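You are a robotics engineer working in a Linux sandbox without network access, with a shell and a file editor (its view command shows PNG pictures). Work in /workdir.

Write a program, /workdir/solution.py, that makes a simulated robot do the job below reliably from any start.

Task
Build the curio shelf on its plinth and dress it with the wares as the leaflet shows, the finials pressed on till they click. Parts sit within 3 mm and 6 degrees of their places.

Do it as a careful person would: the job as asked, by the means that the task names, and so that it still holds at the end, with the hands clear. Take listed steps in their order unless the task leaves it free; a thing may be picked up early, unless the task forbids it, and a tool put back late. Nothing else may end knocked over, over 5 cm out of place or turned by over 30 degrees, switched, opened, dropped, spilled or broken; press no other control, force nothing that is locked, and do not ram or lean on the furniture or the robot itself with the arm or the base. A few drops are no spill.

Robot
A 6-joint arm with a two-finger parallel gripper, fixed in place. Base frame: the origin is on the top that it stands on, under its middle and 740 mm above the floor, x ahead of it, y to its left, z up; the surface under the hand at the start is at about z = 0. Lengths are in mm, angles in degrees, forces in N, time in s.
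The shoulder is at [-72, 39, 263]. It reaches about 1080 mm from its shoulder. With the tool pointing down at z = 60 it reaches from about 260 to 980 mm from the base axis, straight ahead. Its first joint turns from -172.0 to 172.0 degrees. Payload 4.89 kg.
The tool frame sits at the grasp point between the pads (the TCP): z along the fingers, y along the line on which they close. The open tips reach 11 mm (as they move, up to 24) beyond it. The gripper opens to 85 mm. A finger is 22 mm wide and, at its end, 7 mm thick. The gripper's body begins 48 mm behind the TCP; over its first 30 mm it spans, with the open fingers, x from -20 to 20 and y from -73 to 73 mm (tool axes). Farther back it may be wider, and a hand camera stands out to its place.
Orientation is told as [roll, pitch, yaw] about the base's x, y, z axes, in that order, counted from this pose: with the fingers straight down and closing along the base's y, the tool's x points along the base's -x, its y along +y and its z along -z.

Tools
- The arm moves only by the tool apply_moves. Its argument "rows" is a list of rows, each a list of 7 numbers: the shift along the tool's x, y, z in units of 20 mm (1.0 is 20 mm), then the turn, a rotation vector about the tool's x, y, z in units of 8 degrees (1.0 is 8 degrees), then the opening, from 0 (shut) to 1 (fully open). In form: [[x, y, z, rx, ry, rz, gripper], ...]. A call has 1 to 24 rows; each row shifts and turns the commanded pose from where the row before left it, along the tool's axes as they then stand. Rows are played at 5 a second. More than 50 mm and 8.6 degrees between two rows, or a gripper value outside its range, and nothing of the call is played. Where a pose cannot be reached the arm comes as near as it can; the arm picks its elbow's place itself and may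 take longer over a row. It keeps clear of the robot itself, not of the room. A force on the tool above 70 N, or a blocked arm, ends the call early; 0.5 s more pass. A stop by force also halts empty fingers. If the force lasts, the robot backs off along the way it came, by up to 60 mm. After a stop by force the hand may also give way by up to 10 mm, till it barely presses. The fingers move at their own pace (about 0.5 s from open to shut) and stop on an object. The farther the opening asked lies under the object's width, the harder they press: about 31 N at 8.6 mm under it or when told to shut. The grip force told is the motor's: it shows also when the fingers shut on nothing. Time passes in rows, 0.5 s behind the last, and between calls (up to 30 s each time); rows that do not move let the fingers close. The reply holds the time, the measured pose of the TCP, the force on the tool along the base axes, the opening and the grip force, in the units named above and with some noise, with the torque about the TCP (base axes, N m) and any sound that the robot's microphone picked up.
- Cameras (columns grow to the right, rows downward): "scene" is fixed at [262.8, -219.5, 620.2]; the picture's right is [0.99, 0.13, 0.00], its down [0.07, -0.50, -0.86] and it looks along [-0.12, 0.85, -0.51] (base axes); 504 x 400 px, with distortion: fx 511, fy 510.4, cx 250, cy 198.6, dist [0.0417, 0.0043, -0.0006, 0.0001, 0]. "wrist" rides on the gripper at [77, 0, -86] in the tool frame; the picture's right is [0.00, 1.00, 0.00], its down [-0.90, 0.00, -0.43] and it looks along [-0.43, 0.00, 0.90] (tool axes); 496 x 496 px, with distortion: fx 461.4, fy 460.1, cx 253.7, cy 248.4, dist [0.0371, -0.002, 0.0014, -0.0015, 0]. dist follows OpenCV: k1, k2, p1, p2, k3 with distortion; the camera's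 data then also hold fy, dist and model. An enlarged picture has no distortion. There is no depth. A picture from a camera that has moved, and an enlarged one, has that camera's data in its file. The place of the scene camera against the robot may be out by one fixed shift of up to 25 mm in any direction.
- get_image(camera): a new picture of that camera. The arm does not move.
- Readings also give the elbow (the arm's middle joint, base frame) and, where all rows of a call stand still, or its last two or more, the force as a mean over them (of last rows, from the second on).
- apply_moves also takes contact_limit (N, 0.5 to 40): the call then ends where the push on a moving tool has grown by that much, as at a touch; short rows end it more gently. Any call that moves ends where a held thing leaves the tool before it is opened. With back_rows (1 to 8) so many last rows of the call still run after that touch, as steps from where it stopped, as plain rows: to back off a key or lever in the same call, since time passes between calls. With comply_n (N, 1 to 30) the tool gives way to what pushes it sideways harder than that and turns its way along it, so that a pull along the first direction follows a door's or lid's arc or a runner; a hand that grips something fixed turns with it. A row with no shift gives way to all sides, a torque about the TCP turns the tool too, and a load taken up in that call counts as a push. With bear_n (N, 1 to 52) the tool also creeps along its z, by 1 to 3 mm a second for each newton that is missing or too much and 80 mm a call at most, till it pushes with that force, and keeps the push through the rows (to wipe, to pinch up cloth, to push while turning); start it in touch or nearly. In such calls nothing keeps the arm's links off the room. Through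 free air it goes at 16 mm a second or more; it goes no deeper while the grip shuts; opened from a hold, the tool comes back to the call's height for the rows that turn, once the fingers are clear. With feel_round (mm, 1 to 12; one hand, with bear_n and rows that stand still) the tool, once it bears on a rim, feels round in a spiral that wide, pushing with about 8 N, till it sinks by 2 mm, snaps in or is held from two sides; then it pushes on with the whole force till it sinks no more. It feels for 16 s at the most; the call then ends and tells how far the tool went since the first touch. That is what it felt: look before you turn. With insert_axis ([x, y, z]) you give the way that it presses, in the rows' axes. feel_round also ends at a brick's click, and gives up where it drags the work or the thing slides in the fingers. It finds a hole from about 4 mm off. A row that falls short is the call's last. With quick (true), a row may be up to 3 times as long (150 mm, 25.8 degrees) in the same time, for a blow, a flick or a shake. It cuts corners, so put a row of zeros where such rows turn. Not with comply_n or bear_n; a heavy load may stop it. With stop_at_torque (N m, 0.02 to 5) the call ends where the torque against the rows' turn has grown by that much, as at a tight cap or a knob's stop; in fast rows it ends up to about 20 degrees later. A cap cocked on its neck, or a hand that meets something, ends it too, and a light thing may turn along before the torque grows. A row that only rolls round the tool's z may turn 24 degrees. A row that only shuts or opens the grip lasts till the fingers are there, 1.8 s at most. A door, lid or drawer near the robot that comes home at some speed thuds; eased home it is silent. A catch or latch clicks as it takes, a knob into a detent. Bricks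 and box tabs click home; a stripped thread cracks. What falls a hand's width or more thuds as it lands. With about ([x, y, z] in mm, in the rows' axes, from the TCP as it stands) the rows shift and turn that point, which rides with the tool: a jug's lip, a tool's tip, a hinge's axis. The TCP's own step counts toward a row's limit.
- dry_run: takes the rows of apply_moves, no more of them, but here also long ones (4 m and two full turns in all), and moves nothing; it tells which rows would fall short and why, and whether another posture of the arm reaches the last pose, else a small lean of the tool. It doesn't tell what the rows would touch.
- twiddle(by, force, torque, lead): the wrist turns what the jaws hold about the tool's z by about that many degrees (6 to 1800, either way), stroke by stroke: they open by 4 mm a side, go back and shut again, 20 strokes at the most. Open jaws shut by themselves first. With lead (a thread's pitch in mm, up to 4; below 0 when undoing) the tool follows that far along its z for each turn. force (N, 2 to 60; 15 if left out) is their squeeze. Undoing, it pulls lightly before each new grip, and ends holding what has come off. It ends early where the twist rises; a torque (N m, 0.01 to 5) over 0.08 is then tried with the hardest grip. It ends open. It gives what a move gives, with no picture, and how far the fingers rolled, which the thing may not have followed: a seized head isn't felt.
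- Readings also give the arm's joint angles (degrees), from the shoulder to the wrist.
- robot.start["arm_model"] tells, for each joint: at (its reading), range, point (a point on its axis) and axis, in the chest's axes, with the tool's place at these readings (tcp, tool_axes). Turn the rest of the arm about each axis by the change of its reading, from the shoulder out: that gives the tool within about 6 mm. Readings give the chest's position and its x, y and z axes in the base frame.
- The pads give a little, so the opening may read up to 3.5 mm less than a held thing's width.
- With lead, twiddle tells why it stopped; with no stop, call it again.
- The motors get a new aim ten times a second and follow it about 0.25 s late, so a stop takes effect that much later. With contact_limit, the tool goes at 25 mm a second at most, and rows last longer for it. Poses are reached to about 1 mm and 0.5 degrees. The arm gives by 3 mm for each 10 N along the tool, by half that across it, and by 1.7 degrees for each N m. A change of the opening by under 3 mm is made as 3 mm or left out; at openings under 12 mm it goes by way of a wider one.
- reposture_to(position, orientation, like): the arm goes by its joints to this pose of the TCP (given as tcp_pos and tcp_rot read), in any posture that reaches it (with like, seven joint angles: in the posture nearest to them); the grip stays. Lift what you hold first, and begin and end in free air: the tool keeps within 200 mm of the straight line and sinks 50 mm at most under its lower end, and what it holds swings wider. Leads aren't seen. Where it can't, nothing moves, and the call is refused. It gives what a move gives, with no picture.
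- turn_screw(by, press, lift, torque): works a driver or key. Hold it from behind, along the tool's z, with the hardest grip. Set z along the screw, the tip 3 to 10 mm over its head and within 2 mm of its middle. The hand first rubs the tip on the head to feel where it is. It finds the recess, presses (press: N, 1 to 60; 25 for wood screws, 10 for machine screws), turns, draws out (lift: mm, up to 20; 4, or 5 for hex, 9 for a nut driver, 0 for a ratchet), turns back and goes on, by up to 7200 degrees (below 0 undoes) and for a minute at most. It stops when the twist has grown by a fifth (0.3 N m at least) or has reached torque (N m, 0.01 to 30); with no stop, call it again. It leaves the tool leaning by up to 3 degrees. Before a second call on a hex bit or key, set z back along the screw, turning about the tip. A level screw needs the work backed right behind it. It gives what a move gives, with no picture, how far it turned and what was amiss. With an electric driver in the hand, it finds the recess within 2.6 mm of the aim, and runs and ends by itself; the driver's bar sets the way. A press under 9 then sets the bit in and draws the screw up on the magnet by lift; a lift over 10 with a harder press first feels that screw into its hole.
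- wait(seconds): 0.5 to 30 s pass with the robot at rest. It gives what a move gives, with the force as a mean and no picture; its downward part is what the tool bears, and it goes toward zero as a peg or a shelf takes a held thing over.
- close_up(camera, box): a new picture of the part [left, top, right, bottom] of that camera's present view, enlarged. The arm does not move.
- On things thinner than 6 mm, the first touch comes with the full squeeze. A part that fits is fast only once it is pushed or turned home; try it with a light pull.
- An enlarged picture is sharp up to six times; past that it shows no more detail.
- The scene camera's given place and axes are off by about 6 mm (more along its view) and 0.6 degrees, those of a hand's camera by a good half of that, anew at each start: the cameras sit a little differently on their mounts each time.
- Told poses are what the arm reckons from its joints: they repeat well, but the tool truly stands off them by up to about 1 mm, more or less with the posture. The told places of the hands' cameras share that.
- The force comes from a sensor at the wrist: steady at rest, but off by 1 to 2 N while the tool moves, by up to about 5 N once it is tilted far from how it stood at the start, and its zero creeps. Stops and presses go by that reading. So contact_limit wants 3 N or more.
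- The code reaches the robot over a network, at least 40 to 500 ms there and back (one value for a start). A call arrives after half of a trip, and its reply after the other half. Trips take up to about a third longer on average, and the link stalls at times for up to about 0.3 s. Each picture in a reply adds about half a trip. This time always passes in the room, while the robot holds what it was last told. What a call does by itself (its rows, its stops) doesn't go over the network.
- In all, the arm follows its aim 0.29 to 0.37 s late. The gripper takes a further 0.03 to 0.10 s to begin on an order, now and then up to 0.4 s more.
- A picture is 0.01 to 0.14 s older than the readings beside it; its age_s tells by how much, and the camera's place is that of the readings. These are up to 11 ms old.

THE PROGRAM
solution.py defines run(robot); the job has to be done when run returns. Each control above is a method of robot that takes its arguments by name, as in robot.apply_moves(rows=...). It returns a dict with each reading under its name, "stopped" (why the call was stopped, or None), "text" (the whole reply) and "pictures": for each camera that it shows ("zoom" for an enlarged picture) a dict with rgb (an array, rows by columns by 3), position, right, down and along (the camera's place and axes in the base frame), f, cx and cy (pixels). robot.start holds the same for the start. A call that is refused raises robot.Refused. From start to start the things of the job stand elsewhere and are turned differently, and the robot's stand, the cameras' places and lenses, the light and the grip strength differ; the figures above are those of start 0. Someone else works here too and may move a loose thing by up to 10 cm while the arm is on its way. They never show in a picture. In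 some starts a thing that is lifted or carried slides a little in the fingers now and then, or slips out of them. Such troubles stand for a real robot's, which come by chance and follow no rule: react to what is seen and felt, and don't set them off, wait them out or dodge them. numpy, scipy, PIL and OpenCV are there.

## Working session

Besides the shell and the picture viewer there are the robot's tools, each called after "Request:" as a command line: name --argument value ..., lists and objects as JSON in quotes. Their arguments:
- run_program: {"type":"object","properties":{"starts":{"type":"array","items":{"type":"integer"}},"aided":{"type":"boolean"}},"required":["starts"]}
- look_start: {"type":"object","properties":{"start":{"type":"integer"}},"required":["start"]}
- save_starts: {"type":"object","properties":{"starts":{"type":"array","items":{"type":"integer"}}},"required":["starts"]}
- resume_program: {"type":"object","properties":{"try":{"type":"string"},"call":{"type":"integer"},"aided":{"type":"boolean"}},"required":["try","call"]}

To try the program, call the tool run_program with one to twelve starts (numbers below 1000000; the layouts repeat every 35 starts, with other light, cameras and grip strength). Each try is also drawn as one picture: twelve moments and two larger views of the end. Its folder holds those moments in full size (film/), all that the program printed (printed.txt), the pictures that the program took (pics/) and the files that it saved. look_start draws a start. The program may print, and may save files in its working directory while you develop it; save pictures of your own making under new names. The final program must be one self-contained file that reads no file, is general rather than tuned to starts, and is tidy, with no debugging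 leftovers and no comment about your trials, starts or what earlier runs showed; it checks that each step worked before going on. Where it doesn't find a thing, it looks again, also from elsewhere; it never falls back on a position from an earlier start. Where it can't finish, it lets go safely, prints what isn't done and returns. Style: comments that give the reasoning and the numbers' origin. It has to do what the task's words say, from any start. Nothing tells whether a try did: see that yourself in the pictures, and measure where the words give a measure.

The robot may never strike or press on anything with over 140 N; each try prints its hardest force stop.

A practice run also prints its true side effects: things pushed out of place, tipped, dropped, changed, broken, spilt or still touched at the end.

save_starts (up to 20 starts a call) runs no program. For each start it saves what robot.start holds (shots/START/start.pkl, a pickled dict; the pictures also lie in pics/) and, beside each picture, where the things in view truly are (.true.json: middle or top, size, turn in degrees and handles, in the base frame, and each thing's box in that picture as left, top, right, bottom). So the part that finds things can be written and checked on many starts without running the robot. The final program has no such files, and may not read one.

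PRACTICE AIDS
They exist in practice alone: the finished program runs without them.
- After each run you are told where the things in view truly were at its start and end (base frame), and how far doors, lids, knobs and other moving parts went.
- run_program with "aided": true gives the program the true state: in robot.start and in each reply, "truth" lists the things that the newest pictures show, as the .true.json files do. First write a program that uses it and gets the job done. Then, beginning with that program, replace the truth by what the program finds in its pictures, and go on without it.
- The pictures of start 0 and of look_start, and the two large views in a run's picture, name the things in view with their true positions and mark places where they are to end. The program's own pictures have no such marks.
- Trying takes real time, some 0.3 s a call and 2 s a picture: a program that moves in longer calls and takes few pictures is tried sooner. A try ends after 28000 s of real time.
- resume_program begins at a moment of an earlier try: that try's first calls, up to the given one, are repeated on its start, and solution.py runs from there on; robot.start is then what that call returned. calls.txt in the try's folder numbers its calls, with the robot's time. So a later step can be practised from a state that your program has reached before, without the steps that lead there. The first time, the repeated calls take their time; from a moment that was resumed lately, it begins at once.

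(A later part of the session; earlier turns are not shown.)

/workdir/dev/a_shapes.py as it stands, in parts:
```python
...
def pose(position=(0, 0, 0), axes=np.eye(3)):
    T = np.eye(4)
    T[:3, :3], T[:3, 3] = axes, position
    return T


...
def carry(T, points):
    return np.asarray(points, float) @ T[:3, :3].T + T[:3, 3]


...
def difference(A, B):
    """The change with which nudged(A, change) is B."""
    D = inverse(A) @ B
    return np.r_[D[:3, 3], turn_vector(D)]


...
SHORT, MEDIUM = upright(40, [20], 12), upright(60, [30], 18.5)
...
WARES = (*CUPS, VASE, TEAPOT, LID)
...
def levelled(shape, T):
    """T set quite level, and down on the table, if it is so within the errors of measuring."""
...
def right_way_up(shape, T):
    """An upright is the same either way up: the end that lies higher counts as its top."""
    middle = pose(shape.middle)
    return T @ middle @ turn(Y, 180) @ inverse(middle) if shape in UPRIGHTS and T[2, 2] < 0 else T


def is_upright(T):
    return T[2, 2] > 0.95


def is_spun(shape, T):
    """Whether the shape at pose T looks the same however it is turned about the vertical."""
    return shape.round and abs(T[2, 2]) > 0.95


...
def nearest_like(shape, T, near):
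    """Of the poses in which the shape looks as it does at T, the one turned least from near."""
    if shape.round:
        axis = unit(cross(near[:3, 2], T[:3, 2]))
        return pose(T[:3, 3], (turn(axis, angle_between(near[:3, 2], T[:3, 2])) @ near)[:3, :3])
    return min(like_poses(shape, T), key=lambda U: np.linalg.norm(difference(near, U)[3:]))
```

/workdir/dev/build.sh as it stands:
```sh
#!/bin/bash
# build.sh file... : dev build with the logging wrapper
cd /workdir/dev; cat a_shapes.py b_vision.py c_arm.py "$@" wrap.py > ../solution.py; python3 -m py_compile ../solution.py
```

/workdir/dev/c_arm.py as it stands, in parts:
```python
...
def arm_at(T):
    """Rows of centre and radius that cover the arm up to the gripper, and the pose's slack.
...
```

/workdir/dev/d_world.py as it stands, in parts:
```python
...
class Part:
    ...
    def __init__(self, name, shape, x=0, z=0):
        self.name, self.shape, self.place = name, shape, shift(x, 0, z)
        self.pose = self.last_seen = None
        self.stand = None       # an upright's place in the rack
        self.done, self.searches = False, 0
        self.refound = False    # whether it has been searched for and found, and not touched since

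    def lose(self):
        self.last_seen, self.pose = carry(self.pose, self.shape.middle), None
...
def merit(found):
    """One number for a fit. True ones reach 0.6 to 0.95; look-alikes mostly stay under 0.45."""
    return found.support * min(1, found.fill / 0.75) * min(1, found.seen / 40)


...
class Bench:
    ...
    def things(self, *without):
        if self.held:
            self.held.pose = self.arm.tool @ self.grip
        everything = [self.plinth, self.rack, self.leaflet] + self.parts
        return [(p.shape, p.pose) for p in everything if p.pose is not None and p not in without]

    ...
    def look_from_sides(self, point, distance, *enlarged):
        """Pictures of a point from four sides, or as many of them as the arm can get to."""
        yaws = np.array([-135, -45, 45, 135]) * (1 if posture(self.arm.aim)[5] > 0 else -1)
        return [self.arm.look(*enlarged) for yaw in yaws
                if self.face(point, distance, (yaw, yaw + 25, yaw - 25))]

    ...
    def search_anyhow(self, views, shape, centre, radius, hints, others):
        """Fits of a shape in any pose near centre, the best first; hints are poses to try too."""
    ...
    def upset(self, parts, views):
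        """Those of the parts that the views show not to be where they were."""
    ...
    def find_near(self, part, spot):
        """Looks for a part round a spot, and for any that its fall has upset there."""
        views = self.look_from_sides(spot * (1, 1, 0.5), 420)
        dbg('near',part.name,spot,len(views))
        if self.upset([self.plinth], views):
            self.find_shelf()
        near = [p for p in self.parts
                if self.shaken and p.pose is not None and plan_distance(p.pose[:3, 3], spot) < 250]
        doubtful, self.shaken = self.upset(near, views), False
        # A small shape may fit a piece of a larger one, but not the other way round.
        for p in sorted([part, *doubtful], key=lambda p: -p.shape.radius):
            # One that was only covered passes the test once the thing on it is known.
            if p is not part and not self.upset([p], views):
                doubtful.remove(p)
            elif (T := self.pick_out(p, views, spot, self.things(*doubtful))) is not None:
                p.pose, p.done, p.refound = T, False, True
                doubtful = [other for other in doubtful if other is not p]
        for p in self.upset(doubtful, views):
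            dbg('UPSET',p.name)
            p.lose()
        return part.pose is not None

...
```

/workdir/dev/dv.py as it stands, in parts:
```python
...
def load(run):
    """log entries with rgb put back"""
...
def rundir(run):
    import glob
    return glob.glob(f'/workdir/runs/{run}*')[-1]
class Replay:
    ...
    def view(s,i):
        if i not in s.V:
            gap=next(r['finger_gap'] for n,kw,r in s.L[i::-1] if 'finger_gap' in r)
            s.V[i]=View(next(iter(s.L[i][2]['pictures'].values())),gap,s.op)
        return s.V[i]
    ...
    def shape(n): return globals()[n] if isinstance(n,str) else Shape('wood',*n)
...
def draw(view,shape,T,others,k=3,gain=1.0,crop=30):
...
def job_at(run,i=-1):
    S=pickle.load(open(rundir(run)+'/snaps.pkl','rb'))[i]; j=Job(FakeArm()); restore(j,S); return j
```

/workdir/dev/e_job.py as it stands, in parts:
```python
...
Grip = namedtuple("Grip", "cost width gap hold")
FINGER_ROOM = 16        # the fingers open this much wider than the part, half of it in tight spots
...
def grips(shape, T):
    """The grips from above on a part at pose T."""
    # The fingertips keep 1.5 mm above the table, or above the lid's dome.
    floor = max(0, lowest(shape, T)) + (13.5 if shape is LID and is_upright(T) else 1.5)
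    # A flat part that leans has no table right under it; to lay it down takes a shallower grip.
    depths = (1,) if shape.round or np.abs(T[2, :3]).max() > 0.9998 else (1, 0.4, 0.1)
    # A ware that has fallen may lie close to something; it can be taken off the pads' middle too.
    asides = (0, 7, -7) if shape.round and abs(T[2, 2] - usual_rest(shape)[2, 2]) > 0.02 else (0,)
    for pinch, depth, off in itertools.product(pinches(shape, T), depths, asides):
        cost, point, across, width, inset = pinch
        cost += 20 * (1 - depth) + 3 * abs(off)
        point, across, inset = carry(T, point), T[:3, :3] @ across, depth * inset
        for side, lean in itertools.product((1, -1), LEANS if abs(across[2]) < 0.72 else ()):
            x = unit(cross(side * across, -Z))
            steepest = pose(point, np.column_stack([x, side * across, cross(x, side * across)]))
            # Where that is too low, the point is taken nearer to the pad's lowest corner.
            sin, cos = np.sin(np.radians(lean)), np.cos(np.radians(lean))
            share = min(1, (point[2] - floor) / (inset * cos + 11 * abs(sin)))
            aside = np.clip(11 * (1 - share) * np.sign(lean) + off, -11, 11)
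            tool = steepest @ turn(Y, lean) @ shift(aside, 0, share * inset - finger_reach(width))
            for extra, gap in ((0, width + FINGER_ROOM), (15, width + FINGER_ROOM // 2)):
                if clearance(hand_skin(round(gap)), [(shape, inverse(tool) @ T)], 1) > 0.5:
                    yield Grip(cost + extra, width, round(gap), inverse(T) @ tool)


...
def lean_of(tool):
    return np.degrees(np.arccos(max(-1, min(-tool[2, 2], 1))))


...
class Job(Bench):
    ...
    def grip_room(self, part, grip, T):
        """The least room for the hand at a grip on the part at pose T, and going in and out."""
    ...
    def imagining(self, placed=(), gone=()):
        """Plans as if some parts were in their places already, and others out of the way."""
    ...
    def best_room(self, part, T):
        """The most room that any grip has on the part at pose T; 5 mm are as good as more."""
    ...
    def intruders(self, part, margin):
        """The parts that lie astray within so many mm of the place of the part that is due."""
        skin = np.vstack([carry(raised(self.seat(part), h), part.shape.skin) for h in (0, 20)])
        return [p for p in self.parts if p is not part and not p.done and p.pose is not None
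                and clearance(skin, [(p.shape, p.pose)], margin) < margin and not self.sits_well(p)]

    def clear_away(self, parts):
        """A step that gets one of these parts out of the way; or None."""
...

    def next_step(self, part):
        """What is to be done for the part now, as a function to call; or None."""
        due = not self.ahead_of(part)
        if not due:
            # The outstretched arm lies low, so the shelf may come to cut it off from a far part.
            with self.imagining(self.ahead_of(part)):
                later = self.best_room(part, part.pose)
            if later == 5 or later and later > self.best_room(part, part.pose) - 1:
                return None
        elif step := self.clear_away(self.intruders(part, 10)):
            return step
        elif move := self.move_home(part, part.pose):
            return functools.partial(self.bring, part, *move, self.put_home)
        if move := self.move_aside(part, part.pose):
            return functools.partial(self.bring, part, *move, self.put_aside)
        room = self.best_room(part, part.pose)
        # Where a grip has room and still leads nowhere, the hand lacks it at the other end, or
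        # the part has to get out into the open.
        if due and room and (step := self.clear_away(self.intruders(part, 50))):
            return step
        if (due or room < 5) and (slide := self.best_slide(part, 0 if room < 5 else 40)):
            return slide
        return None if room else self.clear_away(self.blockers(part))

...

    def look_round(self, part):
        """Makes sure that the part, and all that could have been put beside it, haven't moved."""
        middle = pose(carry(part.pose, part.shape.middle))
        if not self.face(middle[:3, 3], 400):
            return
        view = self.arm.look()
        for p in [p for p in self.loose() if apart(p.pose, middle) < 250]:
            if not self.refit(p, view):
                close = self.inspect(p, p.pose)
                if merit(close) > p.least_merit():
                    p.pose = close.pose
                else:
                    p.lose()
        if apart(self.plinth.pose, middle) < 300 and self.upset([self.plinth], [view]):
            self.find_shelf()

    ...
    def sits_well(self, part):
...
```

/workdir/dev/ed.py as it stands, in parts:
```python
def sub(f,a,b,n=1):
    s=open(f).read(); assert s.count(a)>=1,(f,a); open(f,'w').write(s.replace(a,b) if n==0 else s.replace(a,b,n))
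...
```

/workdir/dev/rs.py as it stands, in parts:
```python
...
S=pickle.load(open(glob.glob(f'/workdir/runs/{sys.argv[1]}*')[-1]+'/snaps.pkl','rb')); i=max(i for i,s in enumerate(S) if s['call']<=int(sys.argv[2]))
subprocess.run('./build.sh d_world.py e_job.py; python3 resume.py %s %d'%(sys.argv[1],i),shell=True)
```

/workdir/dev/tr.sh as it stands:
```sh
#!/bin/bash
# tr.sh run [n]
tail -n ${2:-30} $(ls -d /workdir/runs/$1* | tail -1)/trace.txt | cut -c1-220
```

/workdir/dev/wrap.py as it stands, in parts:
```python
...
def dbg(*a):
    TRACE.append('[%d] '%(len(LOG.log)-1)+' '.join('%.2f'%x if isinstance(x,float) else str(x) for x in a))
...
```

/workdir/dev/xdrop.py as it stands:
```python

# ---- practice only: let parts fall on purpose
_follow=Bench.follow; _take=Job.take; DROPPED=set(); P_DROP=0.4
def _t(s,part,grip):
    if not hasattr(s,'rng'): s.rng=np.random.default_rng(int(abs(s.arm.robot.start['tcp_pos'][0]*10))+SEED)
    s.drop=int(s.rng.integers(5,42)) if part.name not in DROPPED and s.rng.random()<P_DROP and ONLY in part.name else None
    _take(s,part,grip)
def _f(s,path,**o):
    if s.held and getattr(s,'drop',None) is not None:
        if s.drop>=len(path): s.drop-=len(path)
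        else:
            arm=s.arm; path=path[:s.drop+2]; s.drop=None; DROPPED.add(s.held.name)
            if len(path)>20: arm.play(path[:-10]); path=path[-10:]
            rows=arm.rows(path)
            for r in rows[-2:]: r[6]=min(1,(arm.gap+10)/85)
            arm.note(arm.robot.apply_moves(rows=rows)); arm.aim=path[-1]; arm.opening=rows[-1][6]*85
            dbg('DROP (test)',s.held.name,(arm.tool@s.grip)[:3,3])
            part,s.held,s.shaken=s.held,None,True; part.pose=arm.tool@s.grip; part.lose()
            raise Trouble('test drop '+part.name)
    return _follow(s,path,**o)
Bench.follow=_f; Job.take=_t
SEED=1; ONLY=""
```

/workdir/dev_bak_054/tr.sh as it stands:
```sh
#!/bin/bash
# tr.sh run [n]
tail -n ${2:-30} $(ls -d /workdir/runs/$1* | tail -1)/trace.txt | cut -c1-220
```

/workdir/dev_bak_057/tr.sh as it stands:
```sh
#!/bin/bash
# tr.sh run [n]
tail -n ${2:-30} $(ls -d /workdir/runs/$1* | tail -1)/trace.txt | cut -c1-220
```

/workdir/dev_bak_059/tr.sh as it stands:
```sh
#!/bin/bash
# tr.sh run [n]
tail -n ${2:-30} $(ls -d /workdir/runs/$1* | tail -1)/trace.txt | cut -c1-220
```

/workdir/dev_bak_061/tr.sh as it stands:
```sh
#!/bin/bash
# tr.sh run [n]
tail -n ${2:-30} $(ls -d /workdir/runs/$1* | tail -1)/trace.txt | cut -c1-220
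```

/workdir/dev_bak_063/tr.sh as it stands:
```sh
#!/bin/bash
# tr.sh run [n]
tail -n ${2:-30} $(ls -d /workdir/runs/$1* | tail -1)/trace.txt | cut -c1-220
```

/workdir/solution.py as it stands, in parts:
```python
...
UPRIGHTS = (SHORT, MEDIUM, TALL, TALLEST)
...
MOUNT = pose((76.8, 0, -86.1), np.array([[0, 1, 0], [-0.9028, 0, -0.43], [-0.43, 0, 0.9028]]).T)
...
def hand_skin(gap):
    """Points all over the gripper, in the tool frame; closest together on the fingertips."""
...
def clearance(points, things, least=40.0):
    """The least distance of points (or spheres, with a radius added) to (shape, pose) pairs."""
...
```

```bash
cd /workdir/dev; cat c_arm.py | sed -n 1,175p; cat > t96.py <<'E'
from dv import *
j=job_at('064_start173',-1)
p=[p for p in j.parts if p.name=='white cup'][0]
print(p.pose)
import collections
for L in (52,60,68,76):
    LEANS=(L,-L)
    G=list(grips(p.shape,p.pose))
    print(L,len(G),sorted([round(float(j.grip_room(p,g,p.pose)),1) for g in G])[-5:], sorted([round(float(arm_at(p.pose@g.hold)[1]),1) for g in G])[-5:])
E
OMP_NUM_THREADS=1 python3 t96.py
```

```text
# ------------------------------------------------------------------------------------------------
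# The arm: reach, clearance, routes and moves
# ------------------------------------------------------------------------------------------------

# Link sizes as robot.start["arm_model"] gives them.
WAIST = np.array([60.0, 0, 263])        # on the first joint's axis, at the shoulder's height
UPPER_ARM, FOREARM, WRIST_LINK, SIDE_STEP, HAND = 425, 392, 100, 134, 242
FULL_STRETCH = 811                      # shoulder to the forearm's end with the elbow bent by 14
POST = np.array([-82, -142, 598])       # the top of a post on the robot's stand
STAND = Shape("dark", [block((-180, 180), (-200, 200), (0, 125))])     # with the 20 mm it keeps off
FULL_GAP = 85
NO_LOAD = np.zeros((0, 3))


def hand_pose(position, yaw, lean=0.0):
    """Fingers down, the camera facing along yaw. A lean below 0 tips the fingers that way too."""
    return pose(position) @ turn(Z, yaw) @ turn(Y, lean) @ pose(axes=np.diag([-1.0, 1, -1]))


def raised(T, height):
    return shift(0, 0, height) @ T


def arm_axes(waist, pitch):
    """Unit vectors: outward, to the arm's left, and along the short wrist link."""
    out = np.array([np.cos(waist), np.sin(waist), 0])
    return out, np.array([-out[1], out[0], 0]), out * np.cos(pitch) - Z * np.sin(pitch)


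def posture(T):
    """Waist angle, wrist's reach, TCP height, and the wrist's pitch, swing and roll (radians).

    Blending these gives moves that swing round the robot and never overwind the last joint.
    """
    x, z = T[:3, 0], T[:3, 2]
    wrist = T[:3, 3] - HAND * z - WAIST
    waist = np.arctan2(wrist[1], wrist[0]) - np.arcsin(min(1, SIDE_STEP / np.hypot(*wrist[:2])))
    out, left, _ = arm_axes(waist, 0)
    link = unit(cross(z, left))
    return np.array([waist, wrist @ out, T[2, 3], np.arctan2(-link[2], link @ out),
                     np.arccos(z @ left), np.arctan2(cross(x, link) @ z, -link @ x)])


def from_posture(u):
    """The pose for a posture, drawn in as far as the arm's length demands."""
    waist, reach, height, pitch, swing, roll = u
    out, left, link = arm_axes(waist, pitch)
    z = left * np.cos(swing) + cross(left, link) * np.sin(swing)
    x = -link * np.cos(roll) - cross(z, link) * np.sin(roll)
    rise = height - HAND * z[2] - WRIST_LINK * link[2] - WAIST[2]
    reach = min(reach, np.sqrt(max(FULL_STRETCH ** 2 - rise ** 2, 0)) + WRIST_LINK * link @ out)
    position = WAIST + reach * out + SIDE_STEP * left + HAND * z
    return pose((*position[:2], height), np.column_stack([x, cross(z, x), z]))


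def arm_at(T):
    """Rows of centre and radius that cover the arm up to the gripper, and the pose's slack.

    The slack tells how far, in mm or degrees, T lies within the nearest of the arm's limits.
    """
    waist, _, _, pitch, swing, roll = posture(T)
    out, left, link = arm_axes(waist, pitch)
    wrist = T[:3, 3] - HAND * T[:3, 2]
    end = wrist - WRIST_LINK * link - SIDE_STEP * left
    stretch = np.linalg.norm(end - WAIST)
    slack = min(stretch - 165, FULL_STRETCH + 1 - stretch, (end - WAIST) @ out - 60,
                168 - abs(np.degrees(roll)), 72 - abs(np.degrees(swing) - 90))
    if slack < -3:
        return None, slack
    lift = np.arctan2(end[2] - WAIST[2], (end - WAIST) @ out) + np.arccos(
        (stretch ** 2 + UPPER_ARM ** 2 - FOREARM ** 2) / (2 * stretch * UPPER_ARM))
    elbow = WAIST + UPPER_ARM * (out * np.cos(lift) + Z * np.sin(lift))
    upper_arm = np.linspace(WAIST, elbow, 8) + 138 * left
    forearm = np.linspace(elbow, end, 12) + 7 * left
    # The arm refuses to bring its forearm nearer to the post, or its hand nearer to the post or
    # to its own links, than dry runs tell here.
    post = np.linspace(POST * (1, 1, 0), POST, 16)
    hand = carry(T, [(0, 0, 0), (0, 0, -HAND), (0, 0, -120), (80, 0, -100)])
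    slack = min(slack, cdist(forearm, post).min() - 102, cdist(hand, post).min() - 105,
                cdist(hand, upper_arm).min() - 150, cdist(hand, forearm).min() - 85)
    corner = end + SIDE_STEP * left
    links = [(upper_arm[3:], 65), (forearm, 52),
             (np.linspace(end - 20 * left, corner, 5), 50),
             (np.linspace(corner - 25 * link, wrist, 4), 50),
             (np.linspace(wrist - 25 * T[:3, 2], wrist + 110 * T[:3, 2], 5), 47)]
    return np.vstack([np.column_stack([centres, np.full(len(centres), radius)])
                      for centres, radius in links]), slack


@functools.cache
def hand_skin(gap):
    """Points all over the gripper, in the tool frame; closest together on the fingertips."""
    rest = [block((-20, 20), (-38, 38), (-48, -80)), turned((38, -76), (38, -140)),
            block((60, 102), (-17, 17), (-77, -128)),       # the camera,
            block((30, 70), (-17, 17), (-100, -135)),       # its bracket
            block((-57, -35), (-17, 17), (-82, -135))]      # and the gripper's plug
    solids = finger_solids(gap) + rest
    return np.vstack([surface_points(s, 4 if s[:, 2].max() > 0 else 9) for s in solids])


def box_distances(points, shape, T):
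    """Points in the frame of a shape at pose T, and how far at least they are from it."""
    local = T[:3, :3].T @ (points.T - T[:3, 3:])
    return local.T, np.maximum(shape.low[:, None] - local, local - shape.high[:, None]).max(0)


def clearance(points, things, least=40.0):
    """The least distance of points (or spheres, with a radius added) to (shape, pose) pairs."""
    radii = points[:, 3] if points.shape[1] > 3 else np.zeros(len(points))
    for shape, T in things:
        local, distances = box_distances(points[:, :3], shape, T)
        near = distances < radii + least
        if near.any():
            least = min(least, (-shape.depth(local[near]) - radii[near]).min())
    return least


def hand_clearance(poses, gap, things, load=NO_LOAD):
    """The least room, up to 25 mm, for arm, hand and a load's points; -inf if out of reach."""
    spheres, slacks = zip(*map(arm_at, poses))
    if min(slacks) < -2.5:
        return -np.inf
    # The room runs out steadily past a limit, so that an arm that has strayed there finds back.
    # The arm's outline is known less well than the hand's, so it keeps 8 mm more.
    least = clearance(np.vstack(spheres) + (0, 0, 0, 8), things, 25 + 10 * min(0, *slacks))
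    skin, poses = np.vstack([hand_skin(round(gap)), load]), np.array(poses)
    # Only what comes near a ball round the skin needs the test point by point.
    for piece in (skin[skin[:, 2] > -45], skin[skin[:, 2] <= -45]):
        middle = (piece.min(0) + piece.max(0)) / 2
        radius, middles = cdist([middle], piece).max(), (poses @ (*middle, 1))[:, :3]
        for thing in things:
            near = poses[box_distances(middles, *thing)[1] < radius + least]
            if len(near):
                least = clearance(np.vstack([carry(T, piece) for T in near]), [thing], least)
    return least


def line(A, B, step, turn_step=7.0):
    """Poses from A (left out) straight to B, at most step mm and turn_step degrees apart."""
    change = difference(A, B)
    count = int(max(np.linalg.norm(change[:3]) / step, np.linalg.norm(change[3:]) / turn_step)) + 1
    return [nudged(A, change * (i + 1) / count) for i in range(count)]


def sweep(A, B, step):
    """Like line, but blending the postures."""
    a, b = posture(A), posture(B)
    count = 1
    while True:
        poses = [from_posture(u) for u in np.linspace(a, b, count + 1)]
        changes = np.array([difference(P, Q) for P, Q in zip(poses, poses[1:])])
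        excess = max(np.linalg.norm(changes[:, :3], axis=1).max() / step,
                     np.linalg.norm(changes[:, 3:], axis=1).max() / 8.2)
        if excess <= 1:
            return poses[1:]
        count = int(count * excess) + 1


def ways_up(T):
    """Ways to rise from T, for each mm of height: plumb, along the fingers, outward and inward."""
    out = unit((T[:3, 3] - WAIST) * (1, 1, 0))
    return Z, -T[:3, 2] / max(-T[2, 2], 0.5), Z + 0.6 * out, Z - 0.6 * out


def routes(start, goal, room, room_aloft):
    """Yields the upper corners of clear ways up from start, across and down, plainest first.

    room tells the least room along a list of poses. Each way is as low as leaves 18 mm across.
    """
    ends = start, goal

    @functools.cache
    def top(end, *rise):
        return from_posture(posture(shift(*rise) @ ends[end]))

[[  0.88  -0.48  -0.   165.53]
 [ -0.48  -0.88   0.   -32.04]
 [ -0.     0.    -1.    28.  ]
 [  0.     0.     0.     1.  ]]
52 1188 [-31.9, -31.8, -31.8, -30.7, -30.7] [40.6, 41.6, 41.6, 45.1, 45.1]
60 1188 [-31.9, -31.8, -31.8, -30.7, -30.7] [40.6, 41.6, 41.6, 45.1, 45.1]
68 1188 [-31.9, -31.8, -31.8, -30.7, -30.7] [40.6, 41.6, 41.6, 45.1, 45.1]
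76 1188 [-31.9, -31.8, -31.8, -30.7, -30.7] [40.6, 41.6, 41.6, 45.1, 45.1]
```

```bash
cd /workdir/dev; cat ed.py; cat > /tmp/e.py <<'E'
import sys; sys.path.insert(0,'/workdir/dev')
from ed import *
sub('d_world.py','''        self.refound = False    # whether it has been searched for and found, and not touched since
''','''        self.refound = False    # whether it has been searched for and found, and not touched since
        self.jolted = False     # whether something has fallen near it since it was put in its place
''')
sub('d_world.py','''        self.done, self.searches = False, 0

    def least_merit''','''        self.done, self.jolted, self.searches = False, False, 0

    def least_merit''')
sub('d_world.py','''        doubtful, self.shaken = self.upset(near, views), False
''','''        doubtful, self.shaken = self.upset(near, views), False
        for p in near:
            p.jolted = p.done and p.shape in WARES
''')
sub('e_job.py','''        elif step := self.clear_away(self.intruders(part, 10)):
            return step
''','''        elif step := self.clear_away(self.intruders(part, 10)) or self.next_check():
            return step
''')
sub('e_job.py','''    def next_step(self, part):
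''','''    def next_check(self):
        """A step to make sure of a jolted ware, while a hand can still get at it; or None."""
        for ware in (p for p in self.parts if p.done and p.jolted):
            with self.imagining(gone=[p for p in self.parts if not p.done]):
                ware.jolted = self.best_room(ware, ware.pose) > 0
            if ware.jolted:
                return (self.clear_away(self.intruders(ware, 10))
                        or functools.partial(self.check_again, ware))
        return None

    def next_step(self, part):
''')
sub('e_job.py','''    def look_round(self, part):
''','''    def check_again(self, ware):
        """Looks closely at a placed ware: from afar, one that has hopped onto the rim of its seat
        looks much like one that sits in it."""
        shape, T, ware.jolted = ware.shape, ware.pose, False
        middle = carry(T, shape.middle)
        views = self.look_from_sides(middle, 230 + shape.radius, shape, T)
        fits = self.search_anyhow(views, shape, middle, 20, [T], self.things(ware))
        if fits and merit(fits[0]) > 0.58:
            ware.pose = right_way_up(shape, levelled(shape, fits[0].pose))
            ware.done = self.sits_well(ware)
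            ware.refound = not ware.done
        dbg('AGAIN',ware.name,ware.done,difference(T,nearest_like(shape,ware.pose,T)),[merit(f) for f in fits[:1]])

    def look_round(self, part):
''')
E
python3 /tmp/e.py; grep -n "WARES =\|^CUPS\|def levelled" -A8 a_shapes.py | head -60; cat rs.py
```

```text
def sub(f,a,b,n=1):
    s=open(f).read(); assert s.count(a)>=1,(f,a); open(f,'w').write(s.replace(a,b) if n==0 else s.replace(a,b,n))
def cut(f,a,b,new):
    s=open(f).read(); i=s.index(a); j=s.index(b,i) if b else len(s); open(f,'w').write(s[:i]+new+s[j:])
315:CUPS = (RED_CUP, WHITE_CUP, BLUE_CUP)
316:WARES = (*CUPS, VASE, TEAPOT, LID)
317-
318-
319-def lowest(shape, T):
320-    return carry(T, shape.corners)[:, 2].min()
321-
322-
323-def resting(shape, axis, degrees):
324-    """The pose of a shape that lies on the table over the origin, tipped over so far."""
--
338:def levelled(shape, T):
339-    """T set quite level, and down on the table, if it is so within the errors of measuring."""
340-    axis = max(T[:3, :3].T[2 if shape.round else 0:], key=lambda v: abs(v[2]))
341-    axis, middle = axis * np.sign(axis[2]), pose(carry(T, shape.middle))
342-    if angle_between(axis, Z) < np.degrees((3 if shape in CUPS else 1.5) / shape.radius):
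343-        T = middle @ turn(unit(cross(axis, Z)), angle_between(axis, Z)) @ inverse(middle) @ T
344-    height = lowest(shape, T)
345-    return shift(0, 0, -height) @ T if height < 2 else T
346-
"""rs.py RUN CALL : build, to resume from the last snapshot at or before CALL"""
import sys,pickle,glob,os,subprocess
S=pickle.load(open(glob.glob(f'/workdir/runs/{sys.argv[1]}*')[-1]+'/snaps.pkl','rb')); i=max(i for i,s in enumerate(S) if s['call']<=int(sys.argv[2]))
subprocess.run('./build.sh d_world.py e_job.py; python3 resume.py %s %d'%(sys.argv[1],i),shell=True)
```

```bash
cd /workdir/dev; python3 rs.py 064_start175 270; ls ../runs | tail -3
```

```text
/workdir/runs/064_start175 268 5
064_start181
064_start182
064_start183
```

Request:
resume_program --try "064_start175" --call 268 --aided true

```text
start 175: the program ran to its end; ended at 562 s after 91 calls; force stops 0; side effects: none; picture: runs/065_start175/film.png
truly, at the start (base frame, mm): shelf plinth middle [241.0, 595.0, 11.0], turned 47.0 degrees; medium upright middle [-28.0, 507.0, 48.0], turned 56.0 degrees; medium upright middle [8.0, 560.0, 48.0], turned 56.0 degrees; tallest upright middle [-64.0, 454.0, 73.0], turned 56.0 degrees; short upright middle [25.0, 587.0, 38.0], turned 56.0 degrees; tall upright middle [-46.0, 480.0, 63.0], turned 56.0 degrees; short upright middle [-10.0, 533.0, 38.0], turned 56.0 degrees; long shelf board middle [415.0, 858.0, 5.0], turned -127.0 degrees; short shelf board middle [262.0, 869.0, 5.0], turned 47.0 degrees; top shelf board middle [108.0, 731.0, 9.0], turned 46.0 degrees; show cup middle [-202.0, 488.0, 14.0], turned -48.0 degrees; show cup middle [-120.0, 569.0, 14.0], turned -108.0 degrees; show cup middle [127.0, 413.0, 14.0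], turned 82.0 degrees; bud vase middle [344.0, 562.0, 40.0], turned 63.0 degrees; show teapot middle [522.0, 727.0, 25.0], turned -107.0 degrees; show teapot lid middle [479.0, 804.0, 14.0], turned -39.0 degrees
truly, at the end (base frame, mm): shelf plinth middle [241.0, 595.0, 11.0], turned 47.0 degrees; medium upright middle [160.0, 506.0, 52.0], turned -133.0 degrees; medium upright middle [241.0, 595.0, 52.0], turned 47.0 degrees; tallest upright middle [322.0, 683.0, 77.0], turned 48.0 degrees; short upright middle [25.0, 587.0, 38.0], turned 56.0 degrees; tall upright middle [-46.0, 480.0, 63.0], turned 56.0 degrees; short upright middle [-10.0, 533.0, 38.0], turned 56.0 degrees; long shelf board middle [322.0, 411.0, 5.0], turned 30.0 degrees; short shelf board middle [262.0, 869.0, 5.0], turned 47.0 degrees; top shelf board middle [108.0, 731.0, 9.0], turned 46.0 degrees; show cup middle [194.0, 555.0, 35.0], turned -85.0 degrees; show cup middle [-120.0, 569.0, 14.0], turned -108.0 degrees; show cup middle [127.0, 413.0, 14.0], turned 82.0 degrees; bud vase middle [283.0, 640.0, 59.0], turned 72.0 degrees; show teapot middle [522.0, 727.0, 25.0], turned -107.0 degrees; show teapot lid middle [479.0, 804.0, 14.0], turned -39.0 degrees
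Stopping: there is no way to take the red cup.
Not in place: red cup, long board, tall upright, white cup, lower short upright, short board, upper short upright, blue cup, top board, left finial, right finial, teapot, lid.
calls 92 real 112 cpu 60
```

```bash
cd /workdir/dev; ./tr.sh 065_start175 2000 >/dev/null 2>&1; grep -v anyhow ../runs/065_start175/trace.txt | cut -c1-200 | tail -40
```

```text
[13] near long board [222.39 574.32 160.7 ] 4
[13]   check plinth 1.31 0.77 0.9946901 3600.60
[13]   check left medium upright 1.49 0.88 0.99797547 1526.06
[13]   check middle medium upright 1.27 0.84 1.0 1506.48
[13]   check tallest upright 1.23 0.86 0.9591079 1955.04
[13]   check red cup 3.06 0.32 0.6192906 1281.28
[13]   check vase 0.39 0.79 0.9452293 1109.86
[13]   check lower short upright 1.28 0.87 0.9991751 914.77
[13]   check upper short upright 1.09 0.91 0.99843365 1055.98
[13]   check blue cup 0.51 0.80 0.8590796 1223.36
[13]   check top board 1.68 0.93 0.9704282 3870.84
[13]   check left finial 1.96 0.94 0.9999984 329.79
[13]   check right finial 1.64 0.91 0.9919058 367.78
[25] close long board [242.76 522.73  36.9 ] 4
[25] FOUND long board [242.97 522.74  36.44] [-0.35 -0.   -0.94] 0.96
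[25]   check red cup 0.20 1.00 0.92311966 44.33
[25] == long board put_aside [244.32 521.65  40.82] [387.55 448.73  87.33] [ 17. 122. -59.] [-47. 101.  11.]
[28]  refit long board [ 0.02  0.08  0.49 -0.1  -0.04 -0.09] 1.00 0.9999273 652.17
[31]  refit long board [ 0.09 -0.09 -0.1  -0.03  0.08  0.02] 1.00 0.9961654 596.11
[31]  at grip [-0.18 -0.03 -0.73  0.12 -0.03 -0.15]
[32]  gap 57.90 58 [-0.62  2.7  -1.91]
[34]  held [ 0.43 -0.3  -0.14  0.01  0.13 -0.06] 0.99 0.9960782 546.40
[38]  held [ 0.04 -0.02  0.27  0.06  0.2  -0.01] 1.00 0.9762756 547.12
[39] stop stopped in row 16: the force on the tool changed by as much as was asked; the commanded po [367.61 437.36 171.3 ] [-0.4  3.8 -0.7] 57.90
[39]  aside [0.13 0.02 0.55 0.07 0.1  0.11] [-0.4  3.8 -0.7]
[53] near long board [391.75 451.16  88.54] 4
[53]   check plinth 1.70 0.90 0.9909521 2853.39
[65] close long board [321.52 410.34   6.14] 4
[65] FOUND long board [321.62 410.12   5.78] [-0.  0.  1.] 0.95
[77] AGAIN red cup False [-1.55  9.31  0.97 10.7   0.96 -0.  ] [np.float64(0.9781109613810883)]
[89] AGAIN vase True [ 0.24  0.04 -0.23 -0.12  0.18  0.  ] [np.float64(0.8388918109701207)]
[89] STOP 
```

```bash
cd /workdir/dev; sed -n 319,390p a_shapes.py; cat > t96.py <<'E'
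from dv import *
j=job_at('065_start175',-1)
p=[p for p in j.parts if p.name=='red cup'][0]
print(p.pose, is_upright(p.pose), is_spun(p.shape,p.pose))
G=list(grips(p.shape,p.pose))
print(len(G),sorted([round(float(j.grip_room(p,g,p.pose)),1) for g in G])[-5:])
t=time.time(); s=j.next_step(p); print(s and s.func.__name__, s and s.args[-1], time.time()-t)
E
OMP_NUM_THREADS=1 python3 t96.py
```

```text
def lowest(shape, T):
    return carry(T, shape.corners)[:, 2].min()


def resting(shape, axis, degrees):
    """The pose of a shape that lies on the table over the origin, tipped over so far."""
    T = turn(axis, degrees) @ shift(*-shape.middle)
    return shift(0, 0, -lowest(shape, T)) @ T


def tilts(shape):
    """The tilt at which a fallen part comes to lie, and one from which it rolls upright by itself.

    Both follow from its outline and its middle of weight.
    """
    return ((90, 0) if shape in (*UPRIGHTS, FINIAL) else (79, 0) if shape is VASE
            else (128, 45) if shape is LID else (180, 96) if shape in CUPS else (180, 76))


def levelled(shape, T):
    """T set quite level, and down on the table, if it is so within the errors of measuring."""
    axis = max(T[:3, :3].T[2 if shape.round else 0:], key=lambda v: abs(v[2]))
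    axis, middle = axis * np.sign(axis[2]), pose(carry(T, shape.middle))
    if angle_between(axis, Z) < np.degrees((3 if shape in CUPS else 1.5) / shape.radius):
        T = middle @ turn(unit(cross(axis, Z)), angle_between(axis, Z)) @ inverse(middle) @ T
    height = lowest(shape, T)
    return shift(0, 0, -height) @ T if height < 2 else T


def usual_rest(shape):
    """How a part is laid out with the kit."""
    return resting(shape, Y, 90) if shape is FINIAL else np.eye(4)


def tilt_of(shape, T):
    """The axis, in the shape's frame, about which it is tipped over at pose T, and the angle."""
    axis = cross(T[2, :3], Z)
    if not shape.round or np.linalg.norm(axis) < 0.05:
        axis = Y if axis[1] >= 0 else -Y
    return unit(axis), angle_between(T[2, :3], Z)


def right_way_up(shape, T):
    """An upright is the same either way up: the end that lies higher counts as its top."""
    middle = pose(shape.middle)
    return T @ middle @ turn(Y, 180) @ inverse(middle) if shape in UPRIGHTS and T[2, 2] < 0 else T


def is_upright(T):
    return T[2, 2] > 0.95


def is_spun(shape, T):
    """Whether the shape at pose T looks the same however it is turned about the vertical."""
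    return shape.round and abs(T[2, 2]) > 0.95


def like_poses(shape, T):
    """The poses in which the shape looks just as it does at T."""
    step = 20 if shape.round else 180 if shape in UPRIGHTS or shape is TOP_BOARD else 360
    return [T @ turn(Z, yaw) for yaw in range(0, 360, step)]


def nearest_like(shape, T, near):
    """Of the poses in which the shape looks as it does at T, the one turned least from near."""
    if shape.round:
        axis = unit(cross(near[:3, 2], T[:3, 2]))
        return pose(T[:3, 3], (turn(axis, angle_between(near[:3, 2], T[:3, 2])) @ near)[:3, :3])
    return min(like_poses(shape, T), key=lambda U: np.linalg.norm(difference(near, U)[3:]))

[[ -0.69  -0.71   0.15 192.21]
 [  0.7   -0.7   -0.11 555.04]
 [  0.18   0.03   0.98  20.52]
 [  0.     0.     0.     1.  ]] True True
396 [1.4, 1.5, 1.5, 1.6, 1.6]
None None 22.322532892227173
```

```bash
cd /workdir/dev; cat > /tmp/e.py <<'E'
import sys; sys.path.insert(0,'/workdir/dev')
from ed import *
sub('e_job.py','''    # A flat part that leans has no table right under it; to lay it down takes a shallower grip.
    depths = (1,) if shape.round or np.abs(T[2, :3]).max() > 0.9998 else (1, 0.4, 0.1)
''','''    # A part that leans on something, or on the rim of its seat, may take a shallower grip.
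    level = np.abs(T[2, :3]).max() > 0.9998
    depths = (1,) if level or shape.round and not is_upright(T) else (1, 0.4, 0.1)
''')
E
python3 /tmp/e.py; OMP_NUM_THREADS=1 python3 t96.py;  python3 rs.py 065_start175 88
```

```text
[[ -0.69  -0.71   0.15 192.21]
 [  0.7   -0.7   -0.11 555.04]
 [  0.18   0.03   0.98  20.52]
 [  0.     0.     0.     1.  ]] True True
1188 [10.0, 10.0, 10.0, 10.0, 10.0]
bring <bound method Job.put_home of <dv.Job object at 0x7f5db96e8050>> 1.0050172805786133
/workdir/runs/065_start175 77 4
```

```bash
cd /workdir/dev; python3 rs.py 064_start175 270
```

```text
/workdir/runs/064_start175 268 5
```

Request:
resume_program --try "064_start175" --call 268 --aided true

```text
start 175: the program ran to its end; ended at 1361 s after 644 calls; force stops 0; side effects: none; picture: runs/066_start175/film.png
truly, at the start (base frame, mm): shelf plinth middle [241.0, 595.0, 11.0], turned 47.0 degrees; medium upright middle [-28.0, 507.0, 48.0], turned 56.0 degrees; medium upright middle [8.0, 560.0, 48.0], turned 56.0 degrees; tallest upright middle [-64.0, 454.0, 73.0], turned 56.0 degrees; short upright middle [25.0, 587.0, 38.0], turned 56.0 degrees; tall upright middle [-46.0, 480.0, 63.0], turned 56.0 degrees; short upright middle [-10.0, 533.0, 38.0], turned 56.0 degrees; long shelf board middle [415.0, 858.0, 5.0], turned -127.0 degrees; short shelf board middle [262.0, 869.0, 5.0], turned 47.0 degrees; top shelf board middle [108.0, 731.0, 9.0], turned 46.0 degrees; show cup middle [-202.0, 488.0, 14.0], turned -48.0 degrees; show cup middle [-120.0, 569.0, 14.0], turned -108.0 degrees; show cup middle [127.0, 413.0, 14.0], turned 82.0 degrees; bud vase middle [344.0, 562.0, 40.0], turned 63.0 degrees; show teapot middle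 [522.0, 727.0, 25.0], turned -107.0 degrees; show teapot lid middle [479.0, 804.0, 14.0], turned -39.0 degrees
truly, at the end (base frame, mm): shelf plinth middle [241.0, 595.0, 11.0], turned 47.0 degrees; medium upright middle [160.0, 507.0, 52.0], turned -133.0 degrees; medium upright middle [241.0, 595.0, 52.0], turned 47.0 degrees; tallest upright middle [322.0, 683.0, 77.0], turned 48.0 degrees; short upright middle [276.0, 633.0, 162.0], turned 47.0 degrees; tall upright middle [178.0, 528.0, 137.0], turned 47.0 degrees; short upright middle [257.0, 612.0, 112.0], turned 48.0 degrees; long shelf board middle [208.0, 560.0, 87.0], turned 47.0 degrees; short shelf board middle [290.0, 648.0, 137.0], turned 48.0 degrees; top shelf board middle [227.0, 580.0, 191.0], turned 47.0 degrees; show cup middle [201.0, 551.0, 33.0], turned -85.0 degrees; show cup middle [211.0, 562.0, 103.0], turned 18.0 degrees; show cup middle [300.0, 659.0, 153.0], turned 94.0 degrees; bud vase middle [283.0, 640.0, 59.0], turned 72.0 degrees; show teapot middle [222.0, 575.0, 214.0], turned 46.0 degrees; show teapot lid middle [227.0, 581.0, 243.0], turned -35.0 degrees
The shelf is built and dressed.
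calls 645 real 544 cpu 143
```

```bash
cd /workdir/dev; cat > t96.py <<'E'
from dv import *
R=Replay('064_start173')
ims=[]
for c in (146,149,151,153,155,170,172,263,269):
    n,kw,r=R.L[c]
    F=[f for f in R.fits(c) if f['name']=='MEDIUM']
    tr=[t for t in r.get('truth') or [] if 'medium' in t['name']]
    T=F[-1]['T']
    t=min(tr,key=lambda t:np.linalg.norm(np.array(t['centre'])-carry(T,MEDIUM.middle)))
    print(c,[ (carry(f['T'],MEDIUM.middle).round(1),f['T'][:3,2].round(3)) for f in F[:2]],{k:v for k,v in t.items() if k not in('name','box','size')})
    if c in(149,151,172): ims.append(cv2.resize(draw(R.view(c),MEDIUM,F[-1]['T'] if c!=151 else F[1]['T'],F[-1]['others'],3,1.3,40),(520,520)))
cv2.imwrite('../v/a.png',np.hstack(ims))
E
OMP_NUM_THREADS=1 python3 t96.py
```

```text
146 [(array([409.3, 154. ,  77.8]), array([-0.17,  0.23,  0.96]))] {'centre': [409.0, 153.0, 77.0], 'yaw': -53.0, 'tilt': 17, 'foot_top_z': [38.0, 116.0]}
149 [(array([390.5, -50.1,  80.5]), array([-0.,  0.,  1.]))] {'centre': [389.0, -51.0, 80.0], 'yaw': -35.0, 'tilt': 0, 'foot_top_z': [41.0, 119.0]}
151 [(array([391.1, -50.5,  63.9]), array([-0.01,  0.  ,  1.  ])), (array([387.5, -47.8,  63.8]), array([ 0.12, -0.08,  0.99]))] {'centre': [390.0, -52.0, 63.0], 'yaw': -35.0, 'tilt': 0, 'foot_top_z': [24.0, 103.0]}
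153 [(array([391.5, -51.3,  63.8]), array([-0.02,  0.01,  1.  ])), (array([390.9, -50.7,  63.3]), array([-0., -0.,  1.]))] {'centre': [393.0, -54.0, 64.0], 'yaw': -34.0, 'tilt': 9, 'foot_top_z': [25.0, 104.0]}
155 [(array([390.7, -50.8,  63.7]), array([0., 0., 1.])), (array([390. , -50.3,  63.1]), array([ 0.02, -0.01,  1.  ]))] {'centre': [392.0, -54.0, 64.0], 'yaw': -34.0, 'tilt': 8, 'foot_top_z': [24.0, 103.0]}
170 [(array([392. , -51.5,  67.6]), array([-0.02,  0.02,  1.  ])), (array([391. , -50.8,  67.9]), array([ 0., -0.,  1.]))] {'centre': [393.0, -55.0, 69.0], 'yaw': -34.0, 'tilt': 9, 'foot_top_z': [30.0, 109.0]}
172 [(array([389.8, -50.9,  63.4]), array([-0.  ,  0.01,  1.  ]))] {'centre': [391.0, -54.0, 65.0], 'yaw': -34.0, 'tilt': 7, 'foot_top_z': [26.0, 105.0]}
263 [(array([ 547.3, -224.5,  325.2]), array([ 0.27, -0.49,  0.83]))] {'centre': [546.0, -224.0, 328.0], 'yaw': 120.0, 'tilt': 41, 'foot_top_z': [295.0, 361.0]}
269 [(array([408.7, 153.8,  60.7]), array([-0.17,  0.22,  0.96]))] {'centre': [410.0, 151.0, 63.0], 'yaw': -54.0, 'tilt': 24, 'foot_top_z': [25.0, 101.0]}
```

View /workdir/v/a.png

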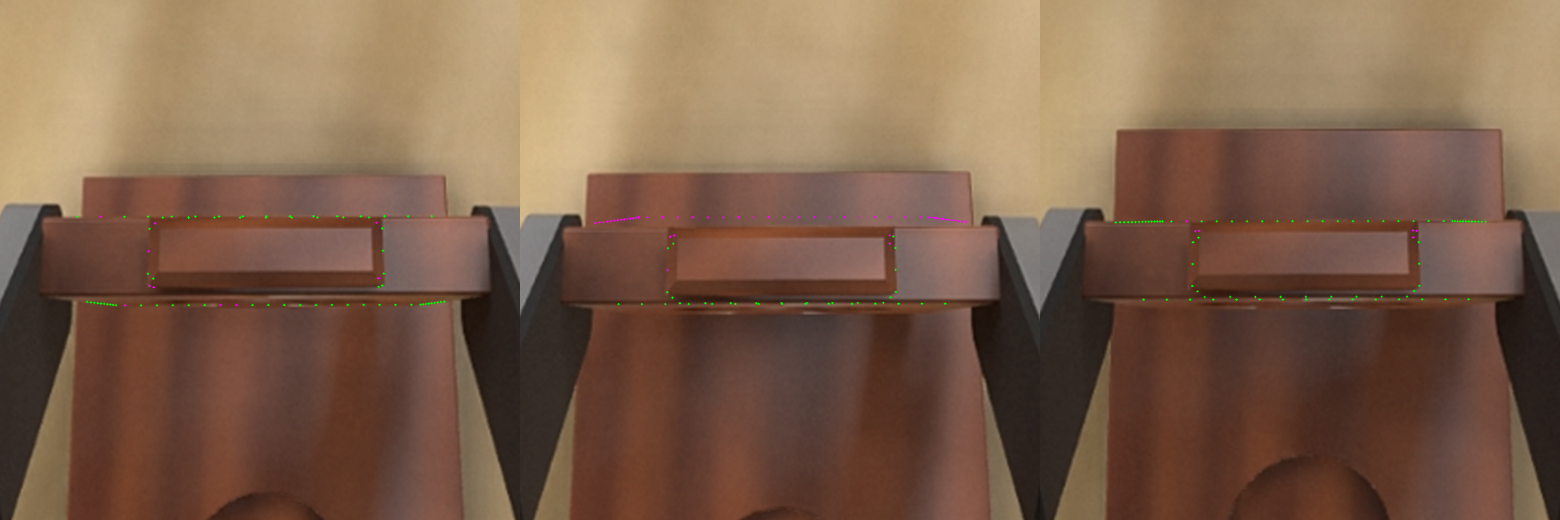

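```bash
cd /workdir/dev; cat > /tmp/e.py <<'E'
import sys; sys.path.insert(0,'/workdir/dev')
from ed import *
sub('e_job.py','''            for extra, gap in ((0, width + FINGER_ROOM), (15, width + FINGER_ROOM // 2)):
                if clearance(hand_skin(round(gap)), [(shape, inverse(tool) @ T)], 1) > 0.5:
                    yield Grip(cost + extra, width, round(gap), inverse(T) @ tool)
''','''            hold = inverse(T) @ tool
            # A camera in an upright's own plane can't tell how that has swung between the pads.
            blind = shape in UPRIGHTS and width > 10 and abs((hold @ MOUNT)[0, 3]) < 25
            for extra, gap in ((0, width + FINGER_ROOM), (15, width + FINGER_ROOM // 2)):
                if clearance(hand_skin(round(gap)), [(shape, inverse(hold))], 1) > 0.5:
                    yield Grip(cost + extra + 25 * blind, width, round(gap), hold)
''')
E
python3 /tmp/e.py; cat > t96.py <<'E'
from dv import *
SS=pickle.load(open(rundir('064_start173')+'/snaps.pkl','rb'))
print([s['call'] for s in SS])
j=job_at('064_start173',-1)
p=j.parts[0]
for g in grips(MEDIUM,np.eye(4)):
    if g.gap==74: print(round(g.cost), (g.hold@MOUNT)[:3,3].round(), round(lean_of(g.hold)))
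E
OMP_NUM_THREADS=1 python3 t96.py; cp -r /workdir/dev /workdir/dev_bak_066; ./build.sh d_world.py e_job.py; cat xdrop.py >> ../solution.py; echo 'SEED=11; P_DROP=0.17; ONLY=""' >> ../solution.py
```

```text
[100, 112, 250, 550, 599, 655, 685, 717, 746, 774, 810, 840, 855, 878]
0 [-77.   0. 133.] 0
0 [-57.   0. 147.] 12
0 [-93.   0. 115.] 12
0 [-35.   0. 157.] 24
0 [-105.    0.   95.] 24
25 [-11.   0. 162.] 36
0 [-113.    0.   72.] 36
25 [  7.   0. 162.] 45
0 [-115.    0.   54.] 45
25 [ 21.   0. 161.] 52
0 [-115.    0.   40.] 52
0 [ 77.   0. 133.] 0
0 [ 57.   0. 147.] 12
0 [ 93.   0. 115.] 12
0 [ 35.   0. 157.] 24
0 [105.   0.  95.] 24
25 [ 11.   0. 162.] 36
0 [113.   0.  72.] 36
25 [ -7.   0. 162.] 45
0 [115.   0.  54.] 45
25 [-21.   0. 161.] 52
0 [115.   0.  40.] 52
```

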